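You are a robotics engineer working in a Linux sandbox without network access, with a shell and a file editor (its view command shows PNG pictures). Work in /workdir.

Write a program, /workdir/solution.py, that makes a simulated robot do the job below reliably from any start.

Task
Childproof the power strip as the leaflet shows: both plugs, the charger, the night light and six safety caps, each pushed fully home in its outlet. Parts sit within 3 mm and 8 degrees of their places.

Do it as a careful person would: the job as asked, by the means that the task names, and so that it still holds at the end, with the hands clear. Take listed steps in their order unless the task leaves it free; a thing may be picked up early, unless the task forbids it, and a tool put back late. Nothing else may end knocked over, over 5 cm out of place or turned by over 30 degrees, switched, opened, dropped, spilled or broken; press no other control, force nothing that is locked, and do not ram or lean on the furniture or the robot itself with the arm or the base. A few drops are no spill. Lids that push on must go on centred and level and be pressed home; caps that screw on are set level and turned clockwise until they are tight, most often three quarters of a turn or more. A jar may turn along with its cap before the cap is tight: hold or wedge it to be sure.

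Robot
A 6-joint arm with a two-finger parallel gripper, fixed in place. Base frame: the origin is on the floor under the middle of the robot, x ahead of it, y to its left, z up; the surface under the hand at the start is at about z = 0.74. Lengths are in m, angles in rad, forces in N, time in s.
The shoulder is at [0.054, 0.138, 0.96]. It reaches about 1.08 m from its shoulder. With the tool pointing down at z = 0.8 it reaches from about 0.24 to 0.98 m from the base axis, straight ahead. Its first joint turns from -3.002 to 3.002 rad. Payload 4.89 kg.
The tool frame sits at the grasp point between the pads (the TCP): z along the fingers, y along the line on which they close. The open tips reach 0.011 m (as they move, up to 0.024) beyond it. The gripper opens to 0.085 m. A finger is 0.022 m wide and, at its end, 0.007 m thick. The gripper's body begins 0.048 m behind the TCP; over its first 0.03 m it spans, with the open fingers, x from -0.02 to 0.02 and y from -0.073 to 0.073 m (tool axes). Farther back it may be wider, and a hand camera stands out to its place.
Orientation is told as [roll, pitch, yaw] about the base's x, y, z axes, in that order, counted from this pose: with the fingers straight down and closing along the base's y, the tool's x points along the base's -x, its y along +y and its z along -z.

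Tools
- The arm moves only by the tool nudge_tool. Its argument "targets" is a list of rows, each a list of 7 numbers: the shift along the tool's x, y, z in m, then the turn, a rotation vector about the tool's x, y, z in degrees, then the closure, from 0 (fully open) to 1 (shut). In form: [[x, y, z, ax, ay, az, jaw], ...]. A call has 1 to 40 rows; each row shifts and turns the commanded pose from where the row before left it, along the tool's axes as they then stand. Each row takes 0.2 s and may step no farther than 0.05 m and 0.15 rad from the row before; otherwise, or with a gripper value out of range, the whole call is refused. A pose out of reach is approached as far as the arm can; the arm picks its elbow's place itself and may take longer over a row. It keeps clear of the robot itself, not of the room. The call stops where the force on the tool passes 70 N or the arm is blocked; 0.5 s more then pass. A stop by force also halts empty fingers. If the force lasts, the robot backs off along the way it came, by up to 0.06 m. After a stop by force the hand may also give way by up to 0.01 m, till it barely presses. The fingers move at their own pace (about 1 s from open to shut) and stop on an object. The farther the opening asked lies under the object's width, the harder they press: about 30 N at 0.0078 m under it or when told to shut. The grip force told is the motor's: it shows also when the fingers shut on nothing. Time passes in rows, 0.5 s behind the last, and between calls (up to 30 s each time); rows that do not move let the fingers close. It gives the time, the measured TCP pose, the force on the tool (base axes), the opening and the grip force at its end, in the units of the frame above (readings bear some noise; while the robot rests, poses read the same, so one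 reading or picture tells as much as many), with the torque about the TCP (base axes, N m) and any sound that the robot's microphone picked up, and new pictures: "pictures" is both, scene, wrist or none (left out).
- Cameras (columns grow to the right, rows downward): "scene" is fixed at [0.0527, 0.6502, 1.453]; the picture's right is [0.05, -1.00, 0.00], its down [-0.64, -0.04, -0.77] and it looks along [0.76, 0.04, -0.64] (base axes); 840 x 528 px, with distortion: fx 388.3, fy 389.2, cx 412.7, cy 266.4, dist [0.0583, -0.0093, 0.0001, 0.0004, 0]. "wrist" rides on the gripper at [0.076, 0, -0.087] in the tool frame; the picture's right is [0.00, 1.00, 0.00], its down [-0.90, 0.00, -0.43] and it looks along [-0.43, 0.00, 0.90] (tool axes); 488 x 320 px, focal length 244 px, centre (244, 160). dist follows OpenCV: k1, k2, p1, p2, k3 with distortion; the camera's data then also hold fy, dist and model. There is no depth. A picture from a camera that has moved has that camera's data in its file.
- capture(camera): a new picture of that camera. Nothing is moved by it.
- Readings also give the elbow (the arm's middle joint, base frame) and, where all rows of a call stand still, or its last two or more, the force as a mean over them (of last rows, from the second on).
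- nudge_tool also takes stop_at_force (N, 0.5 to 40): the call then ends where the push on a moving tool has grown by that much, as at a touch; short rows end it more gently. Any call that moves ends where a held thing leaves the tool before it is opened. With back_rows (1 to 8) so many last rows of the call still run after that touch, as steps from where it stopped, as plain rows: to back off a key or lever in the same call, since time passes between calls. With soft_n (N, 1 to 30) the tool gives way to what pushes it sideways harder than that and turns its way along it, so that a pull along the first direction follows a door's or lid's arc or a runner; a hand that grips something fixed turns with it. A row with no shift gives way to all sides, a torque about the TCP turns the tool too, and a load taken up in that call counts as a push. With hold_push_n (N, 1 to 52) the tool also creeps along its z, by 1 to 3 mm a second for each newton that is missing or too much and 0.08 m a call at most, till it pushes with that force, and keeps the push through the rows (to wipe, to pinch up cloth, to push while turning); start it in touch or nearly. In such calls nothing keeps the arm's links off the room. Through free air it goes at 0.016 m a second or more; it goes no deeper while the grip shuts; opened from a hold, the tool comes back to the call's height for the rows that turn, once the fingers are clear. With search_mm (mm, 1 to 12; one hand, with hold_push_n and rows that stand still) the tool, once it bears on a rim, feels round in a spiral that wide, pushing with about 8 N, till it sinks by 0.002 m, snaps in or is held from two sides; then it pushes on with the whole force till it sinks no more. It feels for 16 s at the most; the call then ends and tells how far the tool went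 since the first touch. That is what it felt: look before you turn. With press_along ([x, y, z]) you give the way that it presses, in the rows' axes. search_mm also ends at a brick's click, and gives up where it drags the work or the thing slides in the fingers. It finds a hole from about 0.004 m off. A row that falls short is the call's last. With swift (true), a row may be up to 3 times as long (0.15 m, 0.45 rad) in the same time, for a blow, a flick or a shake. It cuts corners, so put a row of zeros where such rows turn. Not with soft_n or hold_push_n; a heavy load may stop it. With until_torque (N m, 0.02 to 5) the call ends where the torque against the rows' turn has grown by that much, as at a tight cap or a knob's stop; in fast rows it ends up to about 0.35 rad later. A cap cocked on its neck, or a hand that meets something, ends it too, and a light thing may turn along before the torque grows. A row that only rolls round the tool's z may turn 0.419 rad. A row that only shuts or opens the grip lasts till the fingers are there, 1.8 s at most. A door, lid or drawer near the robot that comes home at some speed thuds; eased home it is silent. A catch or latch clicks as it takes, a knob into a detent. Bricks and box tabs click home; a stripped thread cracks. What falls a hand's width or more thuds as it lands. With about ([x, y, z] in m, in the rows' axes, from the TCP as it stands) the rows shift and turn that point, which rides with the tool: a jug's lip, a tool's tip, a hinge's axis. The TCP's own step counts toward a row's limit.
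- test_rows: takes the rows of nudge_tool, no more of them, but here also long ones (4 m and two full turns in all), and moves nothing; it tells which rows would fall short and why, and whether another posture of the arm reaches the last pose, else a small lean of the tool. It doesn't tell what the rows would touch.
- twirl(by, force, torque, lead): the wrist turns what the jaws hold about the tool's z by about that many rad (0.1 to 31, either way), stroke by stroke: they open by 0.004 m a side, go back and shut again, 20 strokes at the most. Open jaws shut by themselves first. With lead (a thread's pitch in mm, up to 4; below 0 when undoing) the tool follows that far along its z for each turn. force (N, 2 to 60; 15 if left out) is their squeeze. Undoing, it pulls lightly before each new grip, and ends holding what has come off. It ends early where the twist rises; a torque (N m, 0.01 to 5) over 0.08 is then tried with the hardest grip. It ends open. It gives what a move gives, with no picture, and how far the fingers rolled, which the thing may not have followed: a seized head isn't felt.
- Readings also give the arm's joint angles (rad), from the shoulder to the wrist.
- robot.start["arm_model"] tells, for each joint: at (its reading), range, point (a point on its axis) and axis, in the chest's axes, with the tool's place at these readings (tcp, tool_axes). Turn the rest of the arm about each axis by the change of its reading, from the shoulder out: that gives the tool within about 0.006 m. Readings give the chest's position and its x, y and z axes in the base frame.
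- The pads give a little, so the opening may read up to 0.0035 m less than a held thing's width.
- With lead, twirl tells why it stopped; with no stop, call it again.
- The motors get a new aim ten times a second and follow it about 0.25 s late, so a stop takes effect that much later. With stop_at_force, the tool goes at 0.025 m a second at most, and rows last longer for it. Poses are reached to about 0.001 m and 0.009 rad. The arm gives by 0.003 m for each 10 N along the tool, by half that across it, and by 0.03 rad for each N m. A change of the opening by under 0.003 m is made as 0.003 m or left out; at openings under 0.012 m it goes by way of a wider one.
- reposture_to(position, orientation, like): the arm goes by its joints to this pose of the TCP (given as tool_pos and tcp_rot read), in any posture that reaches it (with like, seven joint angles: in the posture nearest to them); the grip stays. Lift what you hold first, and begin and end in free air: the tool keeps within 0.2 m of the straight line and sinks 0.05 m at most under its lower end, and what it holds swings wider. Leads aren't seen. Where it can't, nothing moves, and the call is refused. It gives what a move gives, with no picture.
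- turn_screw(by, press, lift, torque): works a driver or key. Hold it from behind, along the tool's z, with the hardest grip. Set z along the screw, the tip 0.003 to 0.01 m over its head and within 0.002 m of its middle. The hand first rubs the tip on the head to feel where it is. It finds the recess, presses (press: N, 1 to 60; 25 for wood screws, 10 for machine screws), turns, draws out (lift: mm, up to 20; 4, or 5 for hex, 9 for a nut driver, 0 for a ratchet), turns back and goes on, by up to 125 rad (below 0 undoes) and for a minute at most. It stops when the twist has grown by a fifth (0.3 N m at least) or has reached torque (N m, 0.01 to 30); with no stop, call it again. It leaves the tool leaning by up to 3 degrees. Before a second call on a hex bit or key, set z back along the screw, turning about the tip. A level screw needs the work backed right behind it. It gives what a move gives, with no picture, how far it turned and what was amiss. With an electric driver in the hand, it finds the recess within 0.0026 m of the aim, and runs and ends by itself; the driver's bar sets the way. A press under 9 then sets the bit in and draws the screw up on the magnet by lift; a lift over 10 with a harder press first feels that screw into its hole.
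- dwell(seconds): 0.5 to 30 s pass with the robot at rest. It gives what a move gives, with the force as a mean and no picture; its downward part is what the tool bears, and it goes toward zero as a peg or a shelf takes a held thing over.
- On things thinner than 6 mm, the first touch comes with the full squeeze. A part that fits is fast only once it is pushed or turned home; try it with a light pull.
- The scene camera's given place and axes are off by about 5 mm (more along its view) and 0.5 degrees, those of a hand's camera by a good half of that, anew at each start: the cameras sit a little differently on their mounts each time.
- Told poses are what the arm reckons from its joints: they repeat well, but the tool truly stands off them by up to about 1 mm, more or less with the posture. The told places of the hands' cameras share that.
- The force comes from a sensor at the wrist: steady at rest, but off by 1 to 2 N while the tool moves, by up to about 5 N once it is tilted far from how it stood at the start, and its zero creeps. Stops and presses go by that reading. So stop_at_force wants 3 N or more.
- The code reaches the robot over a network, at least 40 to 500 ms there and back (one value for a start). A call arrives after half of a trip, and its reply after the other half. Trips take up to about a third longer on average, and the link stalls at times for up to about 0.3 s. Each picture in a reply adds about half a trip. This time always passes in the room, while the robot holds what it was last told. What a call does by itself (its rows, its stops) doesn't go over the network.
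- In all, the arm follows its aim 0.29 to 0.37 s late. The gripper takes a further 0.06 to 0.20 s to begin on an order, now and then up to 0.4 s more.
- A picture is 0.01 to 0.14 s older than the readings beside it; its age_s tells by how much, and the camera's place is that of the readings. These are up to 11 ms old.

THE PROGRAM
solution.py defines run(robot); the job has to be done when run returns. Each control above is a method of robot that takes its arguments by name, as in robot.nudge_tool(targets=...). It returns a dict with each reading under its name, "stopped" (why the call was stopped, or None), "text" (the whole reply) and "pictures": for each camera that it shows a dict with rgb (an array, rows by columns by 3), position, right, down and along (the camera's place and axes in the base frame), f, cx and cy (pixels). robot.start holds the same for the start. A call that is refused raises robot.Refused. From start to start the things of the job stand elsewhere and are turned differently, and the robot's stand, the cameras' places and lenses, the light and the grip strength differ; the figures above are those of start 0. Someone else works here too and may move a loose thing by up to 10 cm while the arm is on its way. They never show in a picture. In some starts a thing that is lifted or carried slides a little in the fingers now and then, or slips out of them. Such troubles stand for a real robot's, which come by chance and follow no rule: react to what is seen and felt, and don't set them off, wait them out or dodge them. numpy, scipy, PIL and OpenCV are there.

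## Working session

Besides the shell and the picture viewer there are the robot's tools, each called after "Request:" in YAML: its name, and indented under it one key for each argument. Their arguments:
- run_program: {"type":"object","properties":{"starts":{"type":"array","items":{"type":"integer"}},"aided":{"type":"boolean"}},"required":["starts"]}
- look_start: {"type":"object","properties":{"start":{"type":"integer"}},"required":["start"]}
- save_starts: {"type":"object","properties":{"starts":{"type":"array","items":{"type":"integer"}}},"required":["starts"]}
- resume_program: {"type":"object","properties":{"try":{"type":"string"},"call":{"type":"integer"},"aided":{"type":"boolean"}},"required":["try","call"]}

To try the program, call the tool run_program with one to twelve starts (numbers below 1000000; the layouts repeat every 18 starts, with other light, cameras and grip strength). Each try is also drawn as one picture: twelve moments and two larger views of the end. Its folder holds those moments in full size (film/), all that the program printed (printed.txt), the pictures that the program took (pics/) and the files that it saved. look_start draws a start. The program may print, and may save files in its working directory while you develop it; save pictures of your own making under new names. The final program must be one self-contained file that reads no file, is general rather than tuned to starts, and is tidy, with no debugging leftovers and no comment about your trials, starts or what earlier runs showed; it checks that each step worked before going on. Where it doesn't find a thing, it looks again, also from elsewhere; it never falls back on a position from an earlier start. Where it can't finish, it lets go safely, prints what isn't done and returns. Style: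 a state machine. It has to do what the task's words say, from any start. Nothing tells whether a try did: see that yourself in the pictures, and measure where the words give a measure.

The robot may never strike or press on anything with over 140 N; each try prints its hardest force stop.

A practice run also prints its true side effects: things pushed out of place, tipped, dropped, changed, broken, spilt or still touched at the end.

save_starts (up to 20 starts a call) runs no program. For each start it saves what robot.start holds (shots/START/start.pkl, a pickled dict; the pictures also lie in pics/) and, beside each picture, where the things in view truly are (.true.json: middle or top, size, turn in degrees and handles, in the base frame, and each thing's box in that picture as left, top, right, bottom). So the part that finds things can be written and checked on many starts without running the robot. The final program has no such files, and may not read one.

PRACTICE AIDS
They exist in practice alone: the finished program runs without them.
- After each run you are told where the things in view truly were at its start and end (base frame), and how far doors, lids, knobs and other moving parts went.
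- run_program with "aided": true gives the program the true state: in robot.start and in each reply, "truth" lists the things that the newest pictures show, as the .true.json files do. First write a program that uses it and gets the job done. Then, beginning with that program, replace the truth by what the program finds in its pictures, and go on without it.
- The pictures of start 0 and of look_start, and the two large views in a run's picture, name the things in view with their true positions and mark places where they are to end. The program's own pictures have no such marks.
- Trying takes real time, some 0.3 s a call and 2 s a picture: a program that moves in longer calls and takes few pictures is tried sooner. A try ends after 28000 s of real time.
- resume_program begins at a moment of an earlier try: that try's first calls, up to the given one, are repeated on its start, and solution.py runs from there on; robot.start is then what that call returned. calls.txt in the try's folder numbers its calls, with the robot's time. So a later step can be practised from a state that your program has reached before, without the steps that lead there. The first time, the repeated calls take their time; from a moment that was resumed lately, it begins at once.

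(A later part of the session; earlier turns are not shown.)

```bash
cd /workdir/src; cat h_world.py
```

```text
# ---------------------------------------------------------------------------------- the map of the table

LEAFLET = [(("back", 1), "cap"), (("back", 2), "cap"), (("back", 3), "cap"),  # its steps, in their order
           (("front", 0), "cap"), (("front", 2), "cap"), (("front", 3), "cap"),
           (("front", 4), "night light"), (("front", 1), "charger"),
           (("back", 4), "pink plug"), (("back", 0), "teal plug")]
LEAFLET_SIZE, LEAFLET_LEAN = (0.42, 0.3), 27 * DEG
MAP, CELL = ((-0.8, 0.8), (-0.6, 0.5)), 0.004  # the mapped area, along and across the strip
MARKS = {  # how a kind of part shows from above: its colour, the height of that, and the least share of it round its middle
    "cap": ("white", 0.018, 0.52), "charger": ("black", 0.016, 0.75), "night light": ("yellow", 0.022, 0.45),
    "teal plug": ("teal", 0.011, 0.5), "pink plug": ("pink", 0.011, 0.5)}


@dataclass(eq=False)
class Part:
    """A loose part: its middle and, once it has been looked at closely, its pose."""
    kind: str
    place: np.ndarray
    share: float
    pose: np.ndarray = None
    setbacks: int = 0
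    tried: tuple = ()  # the places where it has been set down

    def solids(self):
        if self.pose is not None:
            return [(piece, self.pose) for piece in SHAPES[self.kind]]
        size = {"cap": (46, 46, 36), "charger": (56, 56, 34), "night light": (62, 62, 40)}.get(self.kind, (50, 50, 22))
        return [(Piece((0, 0, 0), size, 10), pose(p=self.place))]


class World:
    """What is known of the table and the things on it."""

    def __init__(self, kinematics, strip):
        self.kinematics, self.strip = kinematics, strip
        self.loose, self.home = [], {}
        self.walls, self.devices, self.frame = [], [], strip
        self.table = self.bare = self.room = None
        self.things = [(Piece((0, 0, 40), (3000, 3000, 140)), strip), (Piece((0, 320, 120), (900, 400, 300)), strip)]

    @property
    def floor(self):
        return self.strip[2, 3] - STRIP_HEIGHT

    def seat(self, outlet):
        return self.strip @ pose(p=OUTLETS[outlet])

    def device_for(self, outlet):
        """Where the device stands whose plug goes into this outlet; None if no device was seen."""
        return min(self.devices, key=lambda device: np.linalg.norm(device - self.seat(outlet)[:3, 3]), default=None)

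    def low_things(self):
        """The things that a part may lie on, and that a cord may drag along."""
        return [(piece, T) for piece, T in self.things if piece.half[2] < 0.02]

    def fittings(self):
        """The strip's switch and the parts that sit in its outlets."""
        return [(STRIP_SWITCH, self.strip)] + [(piece, self.seat(outlet)) for outlet, kind in self.home.items()
                                               for piece in SHAPES[kind] if piece.centre[2] > 0]

    def space(self, without=None):
        solids = [(piece, self.strip) for piece in [STRIP_BODY] + STRIP_TABS] + self.fittings() + self.things + self.walls
        return Space(self.kinematics, self.floor, solids + [s for part in self.loose if part is not without for s in part.solids()])

    def grid(self, height=0.0):
        return plane_grid(pose(self.frame[:3, :3], [*self.frame[:2, 3], self.floor + height]), *MAP, CELL)

    def cells(self, points):
        return (apply(inverse(self.frame), points)[..., :2] - np.array(MAP)[:, 0]) / CELL

    def box(self, cells, height, pad=0.0):
        """An upright box round these cells of the grid."""
        points = self.grid()[cells][:, :2].astype(np.float32)
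        centre, size, angle = cv2.minAreaRect(points)
        piece = Piece((0, 0, height / MM / 2), np.r_[np.array(size) + CELL + 2 * pad, height] / MM, 2)
        return piece, pose(turn(Z * angle * DEG), [*centre, self.floor])

    def mosaic(self, views, images, unknown, grid, least=1):
        """The mean of the pictures' values at the grid's points, and how far each is seen by the least number of them."""
        total, weight = np.zeros((2, *grid.shape[:2]), np.float32)
        for view, image, mask in zip(views, images, unknown):
            pixels = view.project(grid)
            known = sample((~mask).astype(np.float32), pixels, 0.0)
            total += known * sample(image, pixels)
            weight += known
        return total / np.maximum(weight, least), np.minimum(weight / least, 1)

    def map_table(self, views):
        """Find the table top, the walls that may stand round it, the leaflet and the other large things on it."""
        self.frame = self.strip
        grid = self.grid()
        wood = [view.colour("wood") * soft((view.colour("level") - 0.55) / 0.1) * ~view.colour("hand") for view in views]
        bare = np.max([sample(image, view.project(grid), 0.0) for view, image in zip(views, wood)], 0) > 0.25
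        _, labels, stats, _ = cv2.connectedComponentsWithStats(cv2.morphologyEx(bare.astype(np.uint8), cv2.MORPH_CLOSE, disc(2)))
        top = np.zeros(bare.shape, np.uint8)
        paint(top, np.argwhere(labels == 1 + stats[1:, cv2.CC_STAT_AREA].argmax())[:, ::-1])
        self.table = cv2.erode(top, disc(3), borderValue=0) > 0
        self.bare = bare & self.table
        self.walls = self.walls_round(*self.box(top > 0, 1.0))
        self.things, self.devices = self.find_leaflet(~bare & self.table), []
        hidden = [view.colour("hand") | view.cover([STRIP_BODY], self.strip, 2) for view in views]
        for piece, T in self.things:
            hidden = [mask | view.cover([piece], T, 2) for view, mask in zip(views, hidden)]
        holder, devices = [view.colour("blue") for view in views], [1 - image for image in wood]
        for images, height, pad in ((holder, 0.021, 0.0), (devices, 0.11, 0.006)):
            share, _ = self.mosaic(views, images, hidden, self.grid(0.02))
            cells = cv2.morphologyEx(((share > 0.55) & self.table).astype(np.uint8), cv2.MORPH_CLOSE, disc(2))
            count, labels = cv2.connectedComponents(cv2.morphologyEx(cells, cv2.MORPH_OPEN, disc(6)))
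            for cells in (labels == number for number in range(1, count)):
                if cells.sum() * CELL ** 2 > 0.004:
                    piece, T = self.box(cells, height, pad)
                    self.things.append((piece, T))
                    hidden = [mask | view.cover([piece], T, 3) for view, mask in zip(views, hidden)]
                    self.devices += [T[:3, 3]] * (images is devices)

    def measure_room(self):
        """Note how far the bare table reaches round each cell; the loose parts won't stay, so their places count as bare."""
        grid, free = self.grid(), self.bare.copy()
        for part in self.loose:
            free |= self.table & (np.linalg.norm((grid - part.place)[..., :2], axis=2) < 0.035)
        self.room = CELL * cv2.distanceTransform(free.astype(np.uint8), cv2.DIST_L2, 5)

    def walls_round(self, piece, T):
        """A wall is taken to stand at each side of the table but the one that the robot works from."""
        robot, walls = apply(inverse(T), self.kinematics.origin), []
        for axis, sign in itertools.product((0, 1), (-1, 1)):
            if sign * robot[axis] < piece.half[axis] - 0.3:
                out = sign * np.eye(3)[axis]
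                walls.append((Piece(out * (piece.half[axis] / MM + 100), 4000 - 3800 * np.abs(out)), T))
        return walls

    def find_leaflet(self, taken):
        """The leaflet as a thick slab that leans back from the long straight foot which it turns to the robot."""
        width, height = LEAFLET_SIZE
        local, best = plane_grid(np.eye(4), (-0.26, 0.26), (-0.26, 0.26), CELL), (0.6, None)
        for yaw in np.arange(-60, 61) * DEG:
            u, v, _ = np.moveaxis(local @ turn(Z * yaw), -1, 0)
            inside = soft(np.minimum(width / 2 - np.abs(u), np.minimum(v, 0.1 - v)) / CELL)
            rim = soft(np.minimum(width / 2 + 0.02 - np.abs(u), np.minimum(v + 0.02, 0.1 - v)) / CELL) - inside
            (x, y), score = peak(cv2.filter2D(taken.astype(np.float32), -1, inside / inside.sum() - rim / rim.sum()))
            if score > best[0]:
                best = (score, pose(turn(Z * yaw) @ self.frame[:3, :3], self.grid()[0, 0] + CELL * self.frame[:3, :3] @ [x, y, 0]))
        if best[1] is None:
            return []
        slab = Piece((0, 60, height / MM / 2), (width / MM + 12, 124, height / MM + 10))
        return [(slab, best[1] @ pose(turn(-X * LEAFLET_LEAN)))]

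    def faces(self, view, width, depth, grow):
        """The pixels of the outlets' white faces, taken to be of this size in mm."""
        return np.any([view.cover([Piece((0, -2.6, 0), (width, depth, 0.5))], self.seat(outlet), grow) for outlet in OUTLETS], 0)

    def read_colours(self, view):
        """Mark the pixels where other things may have the parts' colours; on the strip, judge white and black by its grey."""
        body, inner = view.cover([STRIP_BODY] + STRIP_TABS, self.strip, 1), self.faces(view, 31, 28, 0)
        lettering = view.cover([Piece((162, 0, 0), (36, 110, 0.5))], self.strip)
        below = view.at_height(np.dstack(np.indices(view.shape)[::-1]), self.floor)
        view.hidden = view.colour("hand") | (sample(self.table.astype(np.float32), self.cells(below), 0.0) < 0.5)
        for piece, T in [thing for thing in self.things if thing[0].half[2] > 0.02]:
            view.hidden |= view.cover([piece], T, 2)
        fitted = [(piece.colour, view.cover([piece], T, 2)) for piece, T in self.fittings()]
        view.unknown = np.any([view.hidden, self.faces(view, 39, 36, 1), lettering] + [mask for _, mask in fitted], 0)
        light, warmth, white, black, plain = map(view.colour, ("light", "warmth", "white", "black", "plain"))
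        grey = view.cover([STRIP_TOP], self.strip) & ~view.unknown
        if grey.sum() > 50:
            ratio, warmer = light / np.median(light[grey]), warmth - np.median(warmth[grey])
            bright = soft((ratio - 1.25) / 0.15)
            white[body] = (plain * soft((ratio - 0.85) / 0.15) * soft((warmer + 0.05 * bright - 0.065) / 0.03))[body]
            black[body] = np.where(inner, 1 - plain * bright, soft((0.6 - ratio) / 0.1))[body]
        glare = cv2.erode(np.uint8(body & (view.raw.max(2) > 248)), disc(2))
        glare = cv2.dilate(glare, disc(2 + int(0.008 * min(view.scale(self.strip[:3, 3]), 2000)))) > 0
        masked = np.any([glare & body] + [mask for colour, mask in fitted if colour != "white"], 0)
        flanks = body & ~view.cover([STRIP_TOP], self.strip)
        view.vague = {"white": masked | view.unknown & (white > 0.3),
                      "black": masked | flanks | body & ~inner & (np.maximum(black, white) < 0.5) & (plain > 0.5)}

    def support(self, points, reach=0.0):
        """The height of the top that a part at these points would lie on."""
        height = np.full(np.shape(points)[:-1], self.floor)
        for piece, T in [(STRIP_BODY, self.strip)] + self.low_things():
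            over = np.all(np.abs(apply(inverse(T), points) - piece.centre)[..., :2] < piece.half[:2] + reach, -1)
            height[over] = apply(T, piece.centre)[2] + piece.half[2]
        return height

    def on_strip(self, part):
        return self.support(part.place, 0.005) > self.strip[2, 3] - 0.001

    def colour_share(self, views, colour, grid, least):
        """How much of the surroundings of each grid point has this colour, and how far the pictures show that point."""
        telling = [np.ones(view.shape, np.float32) * np.logical_not(view.vague.get(colour, False)) for view in views]
        hidden = [view.hidden for view in views]
        hits, known = self.mosaic(views, [view.colour(colour) * image for view, image in zip(views, telling)], hidden, grid, least)
        weight, _ = self.mosaic(views, telling, hidden, grid, least)
        hits, weight = (cv2.GaussianBlur(image, (0, 0), 0.008 / CELL) for image in (hits, weight + 1 - known))
        return hits / np.maximum(weight, 0.5), known

    def spot_parts(self, views, around=None, trusted=None):
        """Renew the list of loose parts in the area that these pictures show, or in the part of it round a point.

        Near by, a glare can look like a cap, so there a part has to show in two pictures.  Where more show than
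        there are outlets left for, the plainest are kept, and the trusted one before the others.
        """
        for view in views:
            self.read_colours(view)
        ground = self.grid()
        ground[..., 2] = self.support(ground)
        area = self.table if around is None else np.linalg.norm(ground - around, axis=2) < 0.15
        found, kept = [], []
        for kind, (colour, height, least) in MARKS.items():
            grid = ground + Z * height
            share, known = self.colour_share(views, colour, grid, 1 if around is None else 2)
            known = cv2.GaussianBlur(known * area, (0, 0), 0.008 / CELL)
            unseen = [part for part in self.loose if part.kind == kind and sample(known, self.cells([[part.place]])) < 0.9]
            for cell in map(tuple, np.argwhere(area & (share > 0.6 * least) & (share == cv2.dilate(share, disc(6))))):
                near = (np.linalg.norm(grid - grid[cell], axis=2) < 0.02) * np.maximum(share - 0.5 * share[cell], 0)
                new = Part(kind, np.tensordot(near, grid, 2) / near.sum(), share[cell])
                old = next((part for part in self.loose if part.kind == kind and np.linalg.norm((new.place - part.place)[:2]) < 0.022), new)
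                if old.pose is None and old not in unseen:
                    old.place, old.share = new.place, max(new.share, (old.share + new.share) / 2)
                found += [old] * int(old is not new or new.share > least)
            found += unseen
        vacancies = [kind for outlet, kind in LEAFLET if outlet not in self.home]
        for part in sorted(found, key=lambda part: (part.kind != "night light", part is not trusted, 0.05 * part.setbacks - part.share)):
            if part.kind in vacancies and all(np.linalg.norm(part.place - other.place) > (0.037 if other.kind == "night light" else 0.02)
                                              for other in kept):
                vacancies.remove(part.kind)
                kept.append(part)
        self.loose = kept
```

```bash
cd /workdir/src; cat i_grips.py
```

```text
# ------------------------------------------------------------------------------------------------- grips

BACK_OFF = 0.03  # the hand comes to a grip, and leaves it, this far along its fingers
SPARE = 0.014  # the jaws come this much wider than the part
CORD = 0.52  # a plug goes this far from its device without pulling at it
BEND = 10 * DEG  # a cord that is bent farther than this turns its plug once it is let go
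LEAN = 18 * DEG  # a plug is righted until the fingers stand at this angle to it
TIGHT = 0.0003  # the least gap between the hand and the things round it
HOVER = 0.03  # a part is carried to this height over its seat


@dataclass
class Grip:
    """The tool's pose in the part's frame, the width held, the opening to come with and what the hold is worth."""
    tool: np.ndarray
    width: float
    opening: float
    merit: float
    square: bool = True


@dataclass
class Plan:
    """A grip and where it takes the part: into its seat, or to a place on the table that allows a better grip."""
    grip: Grip
    goal: np.ndarray
    final: bool
    upright: bool = True  # if not, the part has to be turned between the pads on its way
    rough: bool = False  # the part's pose is only a guess


def backed(tool, distance=BACK_OFF):
    return tool @ pose(p=-Z * distance)


@functools.lru_cache(maxsize=None)
def holds_of(kind, axis, angle):
    """With the jaws closing along this axis of the part and the fingers at this angle to its z axis:
    the tool's axes, and for each good place of the finger tips that place, the width held and the merit."""
    y = np.eye(3)[axis]
    z = turn(y * angle * DEG) @ -Z
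    R = np.array([np.cross(y, z), y, z]).T
    grid = plane_grid(pose(R[:, [0, 2, 1]], SHAPES[kind][0].centre), (-0.05, 0.05), (-0.05, 0.05), MM)
    half = np.zeros(grid.shape[:2], np.float32)
    for piece in SHAPES[kind]:
        outside = np.clip(piece.distance(grid + y * piece.centre[axis]) + piece.radius, 0, 1)
        reach = abs(piece.centre[axis]) + piece.half[axis] - piece.radius + np.sqrt(np.clip(piece.radius ** 2 - outside ** 2, 0, 1))
        half = np.maximum(half, np.float32(np.where(outside <= piece.radius, reach, 0)))
    pad = {"anchor": (11, 30), "borderType": cv2.BORDER_CONSTANT}
    held = cv2.dilate(half, np.ones((31, 23), np.uint8), **pad)
    passed = cv2.dilate(half, np.ones((103, 27), np.uint8), anchor=(13, 100))
    holds = []
    for level in {abs(piece.centre[axis]) + piece.half[axis] for piece in SHAPES[kind] if piece.sharp}:
        touched = np.float32(half > level - 0.0013)
        area, moment = (cv2.boxFilter(image, -1, (23, 31), normalize=False, **pad)
                        for image in (touched, touched * np.float32(grid[..., 1 - axis])))
        good = (np.abs(held - level) < 0.0003) & (passed < level + 0.0013) & (area > 30) & (level > 0.004)
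        depth = (grid[good] - SHAPES[kind][0].centre) @ z
        merit = np.minimum(area[good] / 300, 1) + area[good] / 5000 - 40 * np.abs(moment[good] / area[good]) - 4 * np.abs(depth)
        holds.append(np.c_[grid[good], np.full(good.sum(), 2 * level), merit])
    return R, np.vstack(holds)


def grips_of(kind, floors, steepest=71 * DEG):
    """The best grips that keep the fingers off these floors: each the downward direction in the part's frame and a depth."""
    grips = []
    for axis, angle in itertools.product((0, 1), range(0, 360, 5)):
        y = np.eye(3)[axis]
        if any(down @ turn(y * angle * DEG) @ -Z < np.cos(steepest) or abs(down @ y) > 0.6 for down, _ in floors):
            continue
        R, holds = holds_of(kind, axis, angle)
        for down, depth in floors:
            lowest = holds[:, :3] @ down + 0.011 * abs(down @ R[:, 0]) + (holds[:, 3] / 2 + 0.012) * abs(down @ y)
            holds = holds[lowest < depth - 0.0025]
        if len(holds):
            *tip, width, merit = holds[holds[:, 4].argmax()]
            tool = pose(R, tip - tip_depth(width) * R[:, 2])
            grips += [Grip(tool @ pose(turn(Z * flip)), width, width + SPARE, merit) for flip in (0, np.pi)]
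    return grips


def floor_under(kind, T):
    down = -T[2, :3]
    return down, (corners_of(kind) @ down).max()


def skewed(kind, T, grips):
    """These grips turned about the vertical: enough to fetch a part which the hand can't meet squarely."""
    middle, result = SHAPES[kind][0].centre, []
    for grip, angle in itertools.product(grips, (-60, -45, -30, -15, 15, 30, 45, 60)):
        tool = turned(grip.tool, T[2, :3] * angle * DEG, middle)
        opening = 2 * np.abs((corners_of(kind) - middle) @ tool[:3, 1]).max() + 0.01
        result.append(Grip(tool, grip.width, min(opening, Arm.OPEN), grip.merit - 0.6 - abs(angle) / 40, False))
    return result


def squared(hold, grip, kind):
    """The part's pose in the tool frame once the pads have squared and centred it."""
    middle = apply(hold, SHAPES[kind][0].centre)
    hold = turned(hold, np.cross(hold[:3, :3] @ grip.tool[:3, 1], Y), middle)
    return shifted(hold, -Y * middle[1])


def lean_of(tool):
    """The angle between the fingers and the z axis of the frame that the tool's pose is given in."""
    return np.arccos(np.clip(-tool[..., 2, 2], -1, 1))


def blade_corner(grip):
    """The corner of the blades' tips on the side that the hand leans to, in the part's frame."""
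    return np.array([0, -np.sign(grip.tool[1, 2]) * 0.0032, -BLADE * MM])


def pivoted(kind, grip, lean):
    """The tool's poses in the part's frame as the part turns between the pads, until it has this angle to the fingers."""
    body, tools = SHAPES[kind][0], [grip.tool]
    side = body.centre + body.half * np.array(list(itertools.product([0], *2 * [np.linspace(-0.85, 0.85, 21)])))
    step = unit(np.cross(Z, grip.tool[:3, 2])) * (lean_of(grip.tool) - lean) / 16
    for _ in range(16):
        x, _, z = apply(inverse(tools[-1]), side).T
        pinched = soft(np.minimum(0.011 - np.abs(x), tip_depth(grip.width) - z) / MM) + 1e-6
        tools.append(turned(tools[-1], step, np.average(side, 0, pinched)))
    return tools


class Planner:
    """Chooses how to take a part to its outlet."""

    def __init__(self, world, part, outlet, here):
        self.world, self.part, self.kind, self.space = world, part, part.kind, world.space(without=part)
        self.seats = [turned(world.seat(outlet), Z * angle) for angle in (0, np.pi)]
        self.outlet, self.here, self.margin = outlet, here, 0.0
        self.device = world.device_for(outlet) if corded(part.kind) else None

    def strain(self, tools, opening, leave):
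        """The cost of these tool poses and of the poses that the hand leaves them by; infinite where it can't be."""
        tools = np.asarray(tools)
        away = tools @ pose(p=-Z * BACK_OFF) if leave == "back" else pose(p=Z * HOVER) @ tools
        checks = [(tools, opening), (away, opening)] + [(tools, opening - SPARE)] * (leave == "up")
        room, gap = np.min([self.space.clearance(*check) for check in checks], 0)
        cost = 0.4 * (lean_of(tools) / (45 * DEG)) ** 2
        cost += 60 * np.clip(0.008 - gap, 0, 1) + 4 * np.clip(0.1 - room, 0, 1)
        return np.where((room > 0.005) & (gap > (self.margin if leave == "back" else TIGHT)), cost, np.inf)

    def strains(self, grips, T, leave="back"):
        """The cost of each grip on the part at this pose."""
        cost, openings = np.zeros(len(grips)), np.round([grip.opening for grip in grips], 3)
        for opening in set(openings):
            cost[openings == opening] = self.strain([T @ g.tool for g, o in zip(grips, openings) if o == opening], opening, leave)
        return cost

    def travel(self, A, B):
        return 0.04 * np.abs(self.space.kinematics.solve(A)[0] - self.space.kinematics.solve(B)[0]).max(1)

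    def haul(self, A, B):
        """The cost of carrying the part between these tool poses; a wrist that goes the long way round loops a cord."""
        cost = self.travel(A, B)
        return cost + 5 * (corded(self.kind) & (cost > 0.04 * np.pi))

    def finals(self, T):
        """Grips that can set the part into its outlet after it lay as at T: cost, grip and seat, the best first."""
        grips = [grip for rise in (0.0, 0.011) for grip in grips_of(self.kind, [floor_under(self.kind, T), (-Z, -rise)])]
        options = [(cost - grip.merit, grip, seat) for seat in self.seats
                   for cost, grip in zip(1.5 * self.strains(grips, seat, "up"), grips) if np.isfinite(cost)]
        return sorted(options, key=lambda option: option[0])

    def direct(self, upright):
        """Plans that go to the outlet in one grip, with their costs."""
        T = self.part.pose
        finals = self.finals(T) if upright else self.levers(T)
        picks = self.strains([grip for _, grip, _ in finals], T)
        return [(cost + pick + self.travel(T @ grip.tool, self.here)[0] + self.haul(T @ grip.tool, seat @ grip.tool)[0],
                 Plan(grip, seat, True, upright)) for (cost, grip, seat), pick in zip(finals, picks) if np.isfinite(pick)]

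    def righting(self, grip):
        """How to turn a plug upright in this grip by pushing its blades against the strip's back wall.

        Gives the cost, the tool's poses along that stroke, the grip that it leaves and the seat; None if there is no room.
        """
        strip, tools, options = self.world.strip, pivoted(self.kind, grip, LEAN), []
        seat = max(self.seats, key=lambda seat: (seat @ grip.tool)[:3, 2] @ strip[:3, 1])
        righted, turning = replace(grip, tool=tools[-1]), lean_of(grip.tool) - LEAN
        give = 0.002 + 0.004 * turning
        for along, first, last in itertools.product((1, 0.75, 0.5, 0.25), (0.55, 0.8), (0, 8 * DEG)):
            stroke = []
            for s, tool in zip(np.linspace(0, 1, len(tools)), tools):
                T = turned(seat, -strip[:3, 0] * (last + (1 - s) * first * turning))
                wall = apply(strip, [along * OUTLETS[self.outlet][0], STRIP_BODY.half[1] - s * give, 0.003 * s - 0.012])
                stroke.append(shifted(T, wall - apply(T, blade_corner(grip))) @ tool)
            options.append((self.strain(stroke[::4], grip.opening, "up").mean() + 0.3 * (1 - along + first) - last, stroke))
        cost, stroke = min(options, key=lambda option: option[0])
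        cost += self.strains([righted], seat, "up")[0]
        return (cost, stroke, righted, seat) if np.isfinite(cost) else None

    def levers(self, T):
        """Grips in which a plug that lay as at T can be righted in the camera's sight: cost, grip and seat, the best first."""
        grips = grips_of(self.kind, [floor_under(self.kind, T), (-Z, -0.007)], 91 * DEG) if corded(self.kind) else []
        options = [(self.righting(grip), grip) for grip in grips if grip.tool[2, 0] < -0.55 and abs(grip.tool[0, 1]) > 0.9]
        return sorted([(way[0] + lean_of(grip.tool) - grip.merit, grip, way[3]) for way, grip in options if way], key=lambda option: option[0])

    def spots(self):
        """Free places on the table, the nearest first; a plug stays within its cord's reach."""
        world = self.world
        points = world.grid()[::7, ::7][world.room[::7, ::7] > 0.035]
        points = points[self.space.distance(points[:, None] + Z * 0.015, 0.03) > 0.025]
        if self.device is not None:
            points = points[np.linalg.norm(points - self.device, axis=1) < CORD]
        radius = np.linalg.norm((points - world.kinematics.origin)[:, :2], axis=1)
        return points[np.argsort(np.linalg.norm(points - self.part.place, axis=1) + 3 * np.clip(radius - 0.85, 0, 1))][:144]

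    def cord_cost(self, places):
        """The cost of laying a plug at these places: its cord shouldn't be bent, lie across a thing or be drawn against one."""
        points, world = places[:, :3, 3], self.world
        slack = self.part.place + 0.2 * self.part.pose[:3, 2] * [1, 1, 0]
        cord, trail = (points[:, None] + np.linspace(0, 0.7, 15)[:, None] * (end - points)[:, None] for end in (self.device, slack))
        bend = np.arccos(np.sum(unit(self.device - points) * places[:, :3, 2], 1))
        across = (self.space.distance(cord.reshape(-1, 1, 3)) < 0.005).reshape(len(points), -1).mean(1)
        drags = Space(world.kinematics, world.floor, world.low_things()).distance(np.hstack([cord, trail])) < 0.012
        return 5 * np.clip(bend - BEND, 0, 3) + 0.5 * (across > 0) + 3 * across + 6 * drags

    def stagings(self, moves, places, finals):
        """For each of these first grips, the best of these places (24 headings at each spot) to take a final grip at."""
        T, found, points = self.part.pose, [], places[:, :3, 3]
        then = np.min([cost + self.strain(places @ grip.tool, grip.opening, "back") for cost, grip, _ in finals]
                      or [np.full(len(places), 2.0)], 0).reshape(-1, 24)
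        then = (then + 0.4 * np.isinf([np.roll(then, 1, 1), np.roll(then, -1, 1)]).sum(0)).ravel()
        then += 2 * np.linalg.norm(points - T[:3, 3], axis=1)
        for tried in self.part.tried:
            then += 1.5 * (np.linalg.norm(points - tried, axis=1) < 0.04)
        if self.device is not None:
            then += self.cord_cost(places)
        for pick, grip in moves:
            tools = places @ grip.tool
            cost = pick + then + self.strain(tools, grip.opening, "back") + 3 * self.haul(tools, T @ grip.tool)
            found += [(cost[i], Plan(grip, places[i], False)) for i in np.argsort(cost)[:2] if np.isfinite(cost[i])]
        return found

    def restings(self, rest, moves, finals):
        """Plans that leave the part in this rest at one of the nearest spots that will do; for a plug, at any spot."""
        plans, spots = [], self.spots()
        for first in range(0, len(spots), 12):
            places = np.array([shifted(turned(rest, Z * yaw * DEG, (0, 0, 0)), spot)
                               for spot in spots[first:first + 12] for yaw in range(0, 360, 15)])
            plans += self.stagings(moves, places, finals)
            if plans and self.device is None:
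                break
        return plans

    def staged(self, square):
        """Plans that first set the part down elsewhere or otherwise, with their costs."""
        T, plans = self.part.pose, []
        rests = [rest @ pose(turn(Z * a)) for rest, rise in rests_of(self.kind) if rise > 0.0005 or self.kind == "cap" and rest[2, 2] > 0.99
                 for a in ((0, np.pi) if abs(rest[2, 2]) < 0.99 else (0,))]
        for rest in rests:
            grips = grips_of(self.kind, [floor_under(self.kind, T), floor_under(self.kind, rest)])
            if not square:
                grips = skewed(self.kind, T, grips) if rest[2, :3] @ T[2, :3] > 0.98 else []
            picks = self.strains(grips, T) - [grip.merit for grip in grips] + 0.5 * (rest[2, 2] > 0.99)
            moves = [(picks[i], grips[i]) for i in np.argsort(picks)[:8] if np.isfinite(picks[i])]
            finals = {}
            for option in (self.levers(rest) or self.finals(rest)) if moves else ():
                finals.setdefault(tuple(np.round(option[1].tool[:3, :3], 2).ravel()), option)
            finals = list(finals.values())[:16]
            if moves and (finals or rest[2, 2] > T[2, 2] + 0.3):
                plans += self.restings(rest, moves, finals)
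        return plans

    def rough(self):
        """Plans for a part whose pose is only guessed: wide jaws come down round it and take it to a free place."""
        place, level = self.part.place, float(self.world.support(self.part.place))
        rest, _ = max(rests_of(self.kind), key=lambda rest: rest[1])
        if self.device is not None:
            rest = turned(rest, Z * (bearing(self.device - place) - bearing(rest[:3, 2])), (0, 0, 0))
        T = self.part.pose = shifted(rest, np.r_[(place - apply(rest, SHAPES[self.kind][0].centre))[:2], level])
        span, grips = 2 * np.linalg.norm(SHAPES[self.kind][0].half), []
        for yaw, pitch, rise in itertools.product(np.arange(24) * 15 * DEG, np.arange(-3, 4) * 15 * DEG, (3, 8, 12, 16, 20, 26)):
            tool = pose(tool_axes(yaw, pitch), place)
            tool = tool @ pose(p=Z * (level + rise * MM - lowest_tip(tool, 0.0)[2]) / tool[2, 2])
            merit = -0.06 * rise - 0.3 * min(self.part.setbacks, 3) * abs(np.sin(yaw - self.part.setbacks))
            grips += [Grip(inverse(T) @ tool, 0.0075, min(span + spare, Arm.OPEN), merit + 30 * spare, False) for spare in (0.008, 0.028)]
        shut = np.min([self.space.clearance([T @ grip.tool for grip in grips], width)[1] for width in (0.0, 0.02, 0.04)], 0)
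        picks = np.where(shut > TIGHT, self.strains(grips, T) - [grip.merit for grip in grips], np.inf)
        moves = [(picks[i], grips[i]) for i in np.argsort(picks)[:8] if np.isfinite(picks[i])]
        return [(cost, replace(plan, rough=True)) for cost, plan in self.restings(rest, moves, [])]

    def workable(self, plan):
        """Whether there are ways to the grip and on to the goal."""
        grip, start = plan.grip, self.part.pose @ plan.grip.tool
        load = apply(inverse(grip.tool), corners_of(self.kind))
        end = plan.goal @ grip.tool if plan.upright else self.righting(grip)[1][0]
        gaps = self.space.clearance(between(backed(start), start, 0.003), grip.opening)[1]
        return bool(gaps.min() > self.margin and self.world.space().way(self.here, backed(start), grip.opening)
                    and self.space.way(start, shifted(end, Z * HOVER), grip.width, load))

    def first_workable(self, makers, skip):
        """The best workable plan of the first maker that has one, but for so many that are skipped."""
        for self.margin in (0.002 + 0.001 * min(self.part.setbacks, 3), TIGHT):
            for make in makers:
                plans = [plan for _, plan in sorted(make(), key=lambda option: option[0])]
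                workable = list(itertools.islice(filter(self.workable, plans[:12]), skip + 1))
                if workable:
                    return workable[-1]
        return None

    def choose(self):
        """The best plan, or a roomier or later one if the part has let the robot down; None if there is none."""
        plan, T = None, self.part.pose
        if T is not None:
            lying_plug = corded(self.kind) and T[2, 2] < 0.5
            makers = [functools.partial(self.direct, upright) for upright in (not lying_plug, lying_plug)]
            makers += [functools.partial(self.staged, square) for square in (True, False)]
            plan = self.first_workable(makers, self.part.setbacks // 2)
        return plan or self.first_workable([self.rough], 0)
```

```bash
cd /workdir/src; sed -n 1,280p k_job.py
```

```text
# ----------------------------------------------------------------------------------------------- the job

TABLE_HEIGHT = 0.74
OVERVIEW = [(0, -0.04), (-0.3, -0.17), (-0.33, 0.12), (0, 0.1), (0.33, 0.1), (0.3, -0.17), (0, -0.2)]
OUTSKIRTS = [(-0.5, -0.3), (-0.5, 0.15), (-0.15, 0.15), (0.15, 0.15), (0.5, 0.1), (0.5, -0.3), (0, -0.35)]
BEHIND = 0.1  # a plug is led along this line behind the strip
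MOST_SETBACKS = 10
State = enum.Enum("State", "FIND_STRIP SURVEY CALIBRATE CHOOSE SEARCH LOCATE PLAN PICK PUT_DOWN LEAD RIGHT CARRY INSERT PRESS "
                           "RECOVER LOOK_ROUND INSPECT PARK DONE")


class Job:
    """Each state is a method of the same name, which gives the next state or raises Trouble."""

    def __init__(self, robot):
        self.arm, self.kinematics = Arm(robot), Kinematics(robot.start)
        self.first_scene = View(robot.start["pictures"]["scene"], Mount())
        self.world = self.outlet = self.part = self.plan_in_hand = None
        self.setbacks = {outlet: 0 for outlet in [None, *OUTLETS]}
        self.views, self.calibrated = [], False
        self.trail = []  # where the held part was picked, and led
        self.mishap = None  # where the hand was when a step went wrong
        self.disturbed = set()  # outlets whose parts may have been knocked
        self.searches = self.misses = self.stagings = self.inspections = 0

    def run(self):
        state = State.FIND_STRIP
        for _ in range(1500):
            try:
                state = getattr(self, state.name.lower())()
            except Trouble as trouble:
                print(f"{state.name.lower()}: {trouble}")
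                self.setbacks[self.outlet] += 1
                self.mishap = self.arm.tool[:3, 3]
                state = State.DONE if state is State.PARK else State.PARK if self.setbacks[None] > MOST_SETBACKS else State.RECOVER
            if state is State.DONE:
                break
        missing = [f"{kind} in the {row} row, outlet {column + 1}" for (row, column), kind in LEAFLET
                   if self.world is None or (row, column) not in self.world.home]
        print("Not done: " + "; ".join(missing) if missing else "All ten outlets are filled as the leaflet shows.")

    # ------------------------------------------------------------------------------- moving and looking

    @property
    def kind(self):
        return dict(LEAFLET)[self.outlet]

    def go(self, goals):
        """Go to the first of these tool poses to which there is a way."""
        arm, held = self.arm, self.arm.hold is not None
        space = self.world.space(without=self.part if held else None)
        load = apply(arm.hold, corners_of(self.kind)) if held else None
        for goal in goals[:12]:
            way = space.way(arm.aim, goal, arm.width if held else arm.opening, load)
            if way:
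                return arm.travel(way)
        raise NoWay("there is no clear way")

    def set_fingers(self, opening):
        """Set the empty fingers to this opening, where they have the room for it."""
        arm, space = self.arm, self.world.space()
        if abs(opening - arm.opening) < 0.003:
            return
        if min(space.clearance(arm.aim, width)[1][0] for width in (opening, arm.opening)) < 0.012 or arm.aim[2, 3] < self.world.floor + 0.05:
            self.go([space.over(arm.aim, self.world.floor + height) for height in (0.125, 0.16, 0.1, 0.2)])
        arm.set_opening(opening)

    def picture(self):
        view = self.arm.picture()
        self.world.read_colours(view)
        return view

    def look(self, target, distance, cost):
        self.set_fingers(Arm.OPEN)
        self.go(self.world.space().viewpoints(target, distance, self.arm.aim, cost))
        return self.arm.picture()

    def look_down(self, spots, distance=0.42):
        """Pictures from high over these spots, given along and across the strip; those out of reach are left out."""
        strip, views = self.world.strip, []

        def cost(sight, axes):
            return 5 * (1 + sight[:, 2]) + 0.8 * np.linalg.norm(unit(axes[:, :, 1] * [1, 1, 0]) + strip[:3, 0], axis=1)

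        for u, v in spots:
            with contextlib.suppress(NoWay):
                views.append(self.look(apply(strip, [u, v, -STRIP_HEIGHT]), distance, cost))
        return views

    def look_closely(self, target, earlier=(), distance=0.185):
        """A picture from near by, from a side that the earlier ones weren't taken from."""
        def cost(sight, axes):
            alike = [np.clip(55 * DEG - np.arccos(np.clip(sight @ unit(target - view.eye), -1, 1)), 0, 2) for view in earlier]
            return 3 * np.abs(sight[:, 2] + 0.85) + 2.5 * np.sum(alike, 0)

        view = self.look(target, distance, cost)
        self.world.read_colours(view)
        return view

    def fingertip_poses(self, point, opening, yaws):
        """Tool poses that bring an edge of the finger tips to this point from above, the best first."""
        space, poses = self.world.space(), []
        for yaw, pitch, side in itertools.product(yaws, range(5, 41, 5), (-1, 1)):
            T = pose(tool_axes(yaw, side * pitch * DEG))
            poses.append(shifted(T, point - lowest_tip(T, opening)))
        poses = np.array(poses)
        room, gap = np.min([space.clearance(pose(p=Z * rise) @ poses, opening) for rise in (0.003, 0.02)], 0)
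        travel = np.abs(self.kinematics.solve(poses)[0] - self.kinematics.solve(self.arm.aim)[0]).max(1)
        cost = 3 * lean_of(poses) + 0.1 * travel + 4 * np.clip(0.1 - room, 0, 1)
        return [poses[i] for i in np.argsort(cost) if room[i] > 0.01 and gap[i] > 0.0005]

    def touch(self, point, opening, yaws=np.arange(24) * 15 * DEG, coming=0.0):
        """Set the finger tips down on what should lie at this point; gives how much higher it lies.

        They may come with a wider opening, which they keep until they are just over it.
        """
        self.set_fingers(max(coming, opening))
        self.go([shifted(T, Z * 0.014) for T in self.fingertip_poses(point, opening, yaws)])
        self.arm.set_opening(opening)
        self.arm.settle()
        if not self.arm.feel_down(0.02, 4):
            raise Trouble("the finger tips met nothing")
        return self.tips_over(point)

    def tips_over(self, point):
        return lowest_tip(self.arm.tool, self.arm.width)[2] - point[2]

    def holding(self):
        return self.arm.hold is not None and self.arm.width > self.plan_in_hand.grip.width - 0.006

    def let_go(self):
        """Open a little and draw the fingers back."""
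        arm = self.arm
        arm.set_opening(min(max(arm.width + SPARE, self.plan_in_hand.grip.opening), Arm.OPEN))
        arm.hold = None
        arm.travel(between(arm.aim, backed(arm.aim), 0.01))

    def lift(self):
        """Draw the held part straight up, out of any slots that its blades are in."""
        arm = self.arm
        arm.follow(between(arm.aim, shifted(arm.aim, Z * 0.035), 0.005), stop_at_force=40)
        if arm.stopped or not self.holding():
            self.let_go()
            raise Trouble(f"the {self.kind} can't be lifted")

    def seated(self, outlet, kind, view):
        """Whether the picture shows this kind of part upright in the outlet."""
        seat = self.world.seat(outlet)
        if find_outlet(view, self.world.strip, OUTLETS[outlet], 0.003)[1] > 0.9:
            return False
        tops = apply(seat, [[x, y, top_of(kind) - 0.002] for x in (-0.008, 0.008) for y in (-0.003, 0.003)])
        return sample(view.colour(SHAPES[kind][0].colour), view.project(tops)[None], 0.0).mean() > 0.4

    # ------------------------------------------------------------------------------------ getting ready

    def find_strip(self):
        top = TABLE_HEIGHT + STRIP_HEIGHT
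        strip = find_strip(self.first_scene if self.setbacks[None] == 0 else self.arm.scene(), top)
        high = Space(self.kinematics, TABLE_HEIGHT, [(Piece((0, 0, 0), (4000, 4000, 600)), pose(p=Z * TABLE_HEIGHT))])
        for angle in np.array([0, 35, 70, -35, -70]) * DEG:
            if strip is None:
                way = high.way(self.arm.aim, pose(tool_axes(angle), 0.55 * heading(angle) + Z * (top + 0.36)), Arm.OPEN)
                if way:
                    self.arm.travel(way)
                    strip = find_strip(self.arm.picture(), top)
        if strip is None:
            raise Trouble("the power strip isn't to be seen")
        self.world = World(self.kinematics, strip)
        return State.SURVEY

    def survey(self):
        world, mount = self.world, self.arm.mount
        self.views = self.look_down(OVERVIEW)
        found = (find_strip(view, world.strip[2, 3], world.strip[:3, 3], 0.3) for view in self.views)
        strip, misfit = next((strip for strip in found if strip is not None), None), np.inf
        if strip is not None:
            strip, misfit = calibrate(self.views, strip, mount, world.strip[2, 3], 0.01)
        if misfit > 1.5:
            self.world = None
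            raise Trouble("the hand camera doesn't show the outlets where they should be")
        world.strip = strip
        balance_white(self.views, strip, mount)
        for view in self.views:
            view.refresh()
        world.map_table(self.views)
        world.spot_parts(self.views)
        world.measure_room()
        return State.CALIBRATE

    def calibrate(self):
        """Feel how high the strip's top lies, and fit the camera's mount to near pictures from all round."""
        world, views = self.world, list(self.views)
        for angle in np.arange(4) * np.pi / 2 + bearing(world.strip[:3, 0]):
            def cost(sight, axes, angle=angle):
                return np.linalg.norm(axes[:, :, 1] - heading(angle), axis=1) + 3 * np.abs(sight[:, 2] + 0.9)

            views.append(self.look(world.strip[:3, 3], 0.2, cost))
        point = apply(world.strip, [-0.028, 0, 0])
        top = point[2] + self.touch(point, 0.0)
        self.arm.shift(Z * 0.02)
        world.strip, misfit = calibrate(views, world.strip, self.arm.mount, top, 0.0001)
        if misfit > 1.5 or abs(top - point[2]) > 0.006:
            raise Trouble("touch and pictures don't agree on the strip")
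        self.calibrated = True
        return State.CHOOSE

    # ------------------------------------------------------------------------------- one part after another

    def choose(self):
        world = self.world
        outlet = next((o for o, _ in LEAFLET if o not in world.home and self.setbacks[o] <= MOST_SETBACKS), None)
        if outlet != self.outlet:
            self.outlet, self.searches, self.misses, self.stagings = outlet, 0, 0, 0
        if outlet is None:
            return State.INSPECT
        parts = [part for part in world.loose if part.kind == self.kind]
        if not parts or min(part.setbacks for part in parts) > 2 + self.searches:
            return State.SEARCH
        seat = world.seat(outlet)[:3, 3]
        self.part = min(parts, key=lambda part: 0.3 * part.setbacks + 2 * max(0.8 - part.share, 0) - 1.5 * world.on_strip(part)
                        + np.linalg.norm(part.place - seat))
        return State.LOCATE

    def search(self):
        self.searches += 1
        self.world.spot_parts(self.look_down(OVERVIEW if self.searches % 2 else OUTSKIRTS))
        if self.searches > 2 and not any(part.kind == self.kind for part in self.world.loose):
            self.setbacks[self.outlet] += 2
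            raise Trouble(f"no {self.kind} is to be seen")
        return State.CHOOSE

    def locate(self):
        """Make out how the part lies.  White or black on the strip can't be made out; then only its place is sought."""
        world, part, views = self.world, self.part, []
        part.pose = None
        views.append(self.look_closely(part.place))
        for least in (0.6, 0.5, 0.4):
            views.append(self.look_closely(part.place, views))
            blends_in = world.on_strip(part) and MARKS[part.kind][0] in ("white", "black")
            if blends_in and len(views) < 4:
                continue
            world.spot_parts(views, part.place, part if len(views) == 2 or self.misses > 3 else None)
            if part not in world.loose:
                self.misses += 1
                if self.misses > 6:
                    raise Trouble(f"what looked like the {part.kind} doesn't from near by")
                return State.CHOOSE
            if not blends_in and part.setbacks % 5 != 4:
                levels = {float(world.support(part.place, reach)) for reach in (-0.015, 0.015)}
                T, share = recognise(views, part.kind, part.place, levels)
                if share > least:
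                    part.pose, part.place = T, apply(T, SHAPES[part.kind][0].centre)
                    break
        return State.PLAN

    def plan(self):
        self.plan_in_hand = Planner(self.world, self.part, self.outlet, self.arm.aim).choose()
        if self.plan_in_hand is None or self.stagings > 15:
            raise Trouble(f"no grip is found on the {self.kind}")
        return State.PICK

    def still_there(self):
        """Whether a new picture shows the part lying as it did."""
        part, view = self.part, self.picture()
        T, share = refine([view], SHAPES[part.kind], part.pose, part.pose, level_prior(0.004, 0.1))
        across = np.linalg.norm(np.cross(apply(T, SHAPES[part.kind][0].centre) - part.place, unit(part.place - view.eye)))
        return share > 0.3 and across < 0.003 and apart(T, part.pose)[1] < 7 * DEG

    def pick(self):
        arm, part, plan, grip = self.arm, self.part, self.plan_in_hand, self.plan_in_hand.grip
        self.set_fingers(grip.opening)
        self.go([backed(part.pose @ grip.tool)])
        if not plan.rough and part.setbacks % 2 == 0 and not self.still_there():
            raise Trouble(f"the {part.kind} isn't where it was")
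        arm.follow(between(arm.aim, part.pose @ grip.tool, 0.005), stop_at_force=8)
        if arm.stopped:
            raise Trouble(f"the fingers met something on the way to the {part.kind}")
        arm.settle()
```

```bash
cd /workdir/src; sed -n 281,510p k_job.py
```

```text
        arm.set_opening(max(grip.width - 0.011, 0.0))
        self.trail = [arm.aim]
        arm.hold = squared(inverse(arm.tool) @ part.pose, grip, part.kind) if grip.square else inverse(grip.tool)
        if not grip.width - 0.0045 < arm.width < (grip.width + 0.003 if grip.square else grip.opening - 0.003):
            trouble = Trouble(f"the fingers shut to {arm.width / MM:.0f} mm, which isn't the {part.kind}'s width")
            self.let_go()
            raise trouble
        if plan.rough or self.world.on_strip(part):
            self.lift()
        if not plan.final:
            return State.PUT_DOWN
        return State.LEAD if corded(part.kind) else State.CARRY

    def set_down(self, tool):
        """Lower the held part on to the table, which it should meet with the tool at this pose."""
        arm = self.arm
        under = self.world.floor - apply(tool @ arm.hold, corners_of(self.kind))[:, 2].min()
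        self.go([shifted(tool, Z * (HOVER + max(under, 0)))])
        if arm.feel_down(HOVER + 0.0015, 4):
            arm.push_down(1.5, 3)
        self.part.pose, self.part.place = None, apply(arm.tool @ arm.hold, SHAPES[self.kind][0].centre)

    def put_down(self):
        part, plan = self.part, self.plan_in_hand
        self.stagings += 1
        self.set_down(plan.goal @ inverse(self.arm.hold))
        part.tried += (plan.goal[:3, 3],)
        self.let_go()
        return State.LOCATE

    def lead_by(self, u, v):
        """Take a plug to this place along and across the strip, if the arm gets there; it leans back as far as its reach demands."""
        plan, point = self.plan_in_hand, apply(self.world.strip, [u, v, 0.06])
        T = pose((plan.goal @ plan.grip.tool)[:3, :3], point)
        upright = turned(T, unit(np.cross(T[:3, 2], -Z)) * lean_of(T))
        axis = np.cross(unit((point - self.kinematics.origin) * [1, 1, 0]), Z)
        tools = [turned(upright, axis * lean * DEG) for lean in range(20, 61, 10)]
        with contextlib.suppress(NoWay):
            self.go([T for T, room in zip(tools, self.kinematics.solve(tools)[1]) if room > 0.02])
            self.trail.append(self.arm.aim)

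    def lead(self):
        """Take a plug round the end of the strip, so that its cord isn't laid over the outlets."""
        u, v, _ = apply(inverse(self.world.strip), self.arm.tool[:3, 3])
        end = STRIP_BODY.centre[0] + np.sign(OUTLETS[self.outlet][0]) * (STRIP_BODY.half[0] + 0.06)
        if v < STRIP_BODY.half[1]:
            if abs(u) < abs(end):
                self.lead_by(end, v)
            self.lead_by(end, BEHIND)
        return State.CARRY if self.plan_in_hand.upright else State.RIGHT

    def right(self):
        """Turn a plug upright between the pads: its blades are pushed against the strip's back wall."""
        arm, plan, back = self.arm, self.plan_in_hand, self.world.strip[:3, 1]
        planner = Planner(self.world, self.part, self.outlet, arm.aim)
        for _ in range(3):
            way = planner.righting(plan.grip)
            if way is None:
                break
            _, stroke, righted, plan.goal = way
            self.go([shifted(stroke[0], 0.006 * back)])
            arm.follow(between(arm.aim, stroke[0]) + stroke[1:], stop_at_force=40)
            arm.shift(0.01 * back)
            arm.shift(0.03 * Z)
            arm.hold = inverse(righted.tool)
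            view = self.look_from_behind()
            T, share = fit_held_plug(view, SHAPES[self.kind], arm.tool @ arm.hold, blade_corner(righted))
            if share < 0.35 or lean_of(inverse(T) @ arm.tool) > LEAN + 22 * DEG or not self.holding():
                break
            arm.hold = inverse(arm.tool) @ T
            plan.grip = replace(plan.grip, tool=inverse(arm.hold))
            if lean_of(plan.grip.tool) < LEAN + 9 * DEG and np.isfinite(planner.strains([plan.grip], plan.goal, "up")[0]):
                return State.CARRY
        raise Trouble(f"the {self.kind} can't be turned upright")

    def look_from_behind(self):
        """A picture from behind the outlet, which shows it beside the held plug."""
        over, back = shifted(self.plan_in_hand.goal, Z * HOVER), self.world.strip[:3, 1]
        self.go([shifted(over, step * back) @ inverse(self.arm.hold) for step in (0.05, 0.035, 0.02, 0.0)])
        return self.picture()

    def cord_in_the_way(self):
        view = self.look_from_behind()
        cord = view.colour(SHAPES[self.kind][0].colour) * ~view.cover(SHAPES[self.kind], self.arm.tool @ self.arm.hold, 5)
        face = plane_grid(self.plan_in_hand.goal, (-0.015, 0.015), (-0.012, 0.012), MM)
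        return sample(np.float32(cord), view.project(face), 0.0).mean() > 0.03

    def draw_cord(self):
        """Draw a plug's cord out straight behind the strip, and come back."""
        device, outlet = self.world.device_for(self.outlet), OUTLETS[self.outlet]
        if device is not None:
            u, v, _ = apply(inverse(self.world.strip), device)
            self.lead_by(u - np.sign(outlet[0]) * np.sqrt(max((CORD - 0.05) ** 2 - (v - BEHIND) ** 2, 0)), BEHIND)
            self.lead_by(outlet[0], BEHIND)

    def carry(self):
        if corded(self.kind):
            if self.part.setbacks % 3 == 2:
                self.draw_cord()
            for _ in range(3):
                if not self.cord_in_the_way():
                    break
                self.draw_cord()
        self.go([shifted(self.plan_in_hand.goal, Z * HOVER) @ inverse(self.arm.hold)])
        if not self.holding():
            raise Trouble(f"the {self.kind} has left the fingers")
        return State.INSERT

    def proud(self):
        """How far the held part stands over its seat."""
        return (self.arm.tool @ self.arm.hold)[2, 3] - self.plan_in_hand.goal[2, 3]

    def insert(self):
        arm, seat = self.arm, self.plan_in_hand.goal
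        arm.follow(between(arm.aim, shifted(seat, Z * (BLADE + 2.5) * MM) @ inverse(arm.hold), 0.006), stop_at_force=6)
        if arm.stopped:  # the blades bear on the outlet already: the part has slid in the fingers
            arm.hold = inverse(arm.tool) @ shifted(arm.tool @ arm.hold, Z * (BLADE * MM - self.proud()))
        arm.settle()
        arm.heard = ""
        arm.push_down(9, 3, search_mm=4)
        if self.proud() > 0.011 or not self.holding():
            raise Trouble(f"the {self.kind}'s blades don't find the slots")
        arm.push_down(22, 6)
        arm.push_down(2, 5)
        home = "snap" in arm.heard and abs(self.proud()) < 0.003
        self.part.pose, self.part.place = seat, apply(seat, SHAPES[self.kind][0].centre)
        self.let_go()
        return self.finish_part() if home and corded(self.kind) else State.PRESS

    def press(self):
        """Press the part home with the finger tips; on a plug they stand either side of the cord."""
        arm, seat = self.arm, self.world.seat(self.outlet)
        point = apply(seat, Z * top_of(self.kind))
        if corded(self.kind):
            proud = self.touch(point, 0.013, bearing(seat[:3, 1]) + np.array([0, np.pi]), coming=0.04)
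        else:
            proud = self.touch(point, 0.0)
        for force in (15, 24, 33, 42, 50):
            if proud > 0.012 or force > 33 and (proud < 0.0012 or "snap" in arm.heard):
                break
            arm.push_down(force, 5)
            if force > 24:
                arm.push_down(5, 5)
                proud = self.tips_over(point)
        if corded(self.kind):
            arm.follow([shifted(arm.aim, Z * 0.004)])
            arm.set_opening(0.03)
        arm.shift(Z * 0.02)
        if abs(proud) > (0.005 if "snap" in arm.heard else 0.0012):
            raise Trouble(f"the {self.kind} stands {proud / MM:.1f} mm proud")
        if self.part is not None and "snap" not in arm.heard:
            raise Trouble(f"the {self.kind} wasn't heard to snap in")
        return self.finish_part()

    def finish_part(self):
        self.world.loose = [part for part in self.world.loose if part is not self.part]
        self.world.home[self.outlet], self.part = self.kind, None
        return State.CHOOSE

    def recover(self):
        """Put back what the hand still holds, by the way that it came, or note where it was lost."""
        arm, part = self.arm, self.part
        if self.world is None:
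            return State.FIND_STRIP
        if part is None:
            return State.CHOOSE if self.calibrated else State.SURVEY
        part.setbacks += 1
        if self.holding():
            self.lift()
            while len(self.trail) > 1:
                self.go([self.trail.pop()])
            if self.trail:
                self.set_down(self.trail.pop())
            else:
                arm.feel_down(0.15, 4)
            self.let_go()
        elif arm.hold is not None:
            place = apply(arm.tool @ arm.hold, SHAPES[self.kind][0].centre)
            arm.hold, part.pose, part.place = None, None, np.r_[place[:2], self.world.support(place) + 0.015]
        return State.LOOK_ROUND

    def look_round(self):
        """See where the part has got to, and what lies where the step went wrong."""
        world, part = self.world, self.part
        mishap = np.r_[self.mishap[:2], world.support(self.mishap) + 0.015]
        for place in [part.place] + [mishap] * int(np.linalg.norm(mishap - part.place) > 0.08):
            self.disturbed |= {outlet for outlet in world.home if np.linalg.norm(world.seat(outlet)[:3, 3] - place) < 0.07}
            views = []
            for _ in range(4):
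                views.append(self.look_closely(place, views, 0.27))
            part.pose = None
            world.spot_parts(views, place)
        return State.CHOOSE

    def press_again(self, outlet):
        del self.world.home[outlet]
        self.outlet, self.part, self.arm.heard = outlet, None, ""
        return State.PRESS

    def inspect(self):
        """Feel for the parts that may have been knocked, then look at every outlet and feel for those that don't show there."""
        world = self.world
        for outlet, _ in LEAFLET:
            if outlet in self.disturbed and outlet in world.home:
                self.disturbed.remove(outlet)
                return self.press_again(outlet)
        self.inspections += 1
        if self.inspections > 3:
            return State.PARK
        views = self.look_down([(-0.06, 0), (0.06, 0)], 0.25)
        for outlet, kind in world.home.items():
            if not any(self.seated(outlet, kind, view) for view in views):
                return self.press_again(outlet)
        return State.PARK

    def park(self):
        arm = self.arm
        if self.world is not None:
            self.set_fingers(Arm.OPEN)
            front = apply(self.world.strip, [0, -0.25, 0.22])
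            self.go([pose(tool_axes(yaw), front) for yaw in bearing(-arm.aim[:3, 0]) + np.arange(8) * np.pi / 4])
        return State.DONE


def run(robot):
    Job(robot).run()
```

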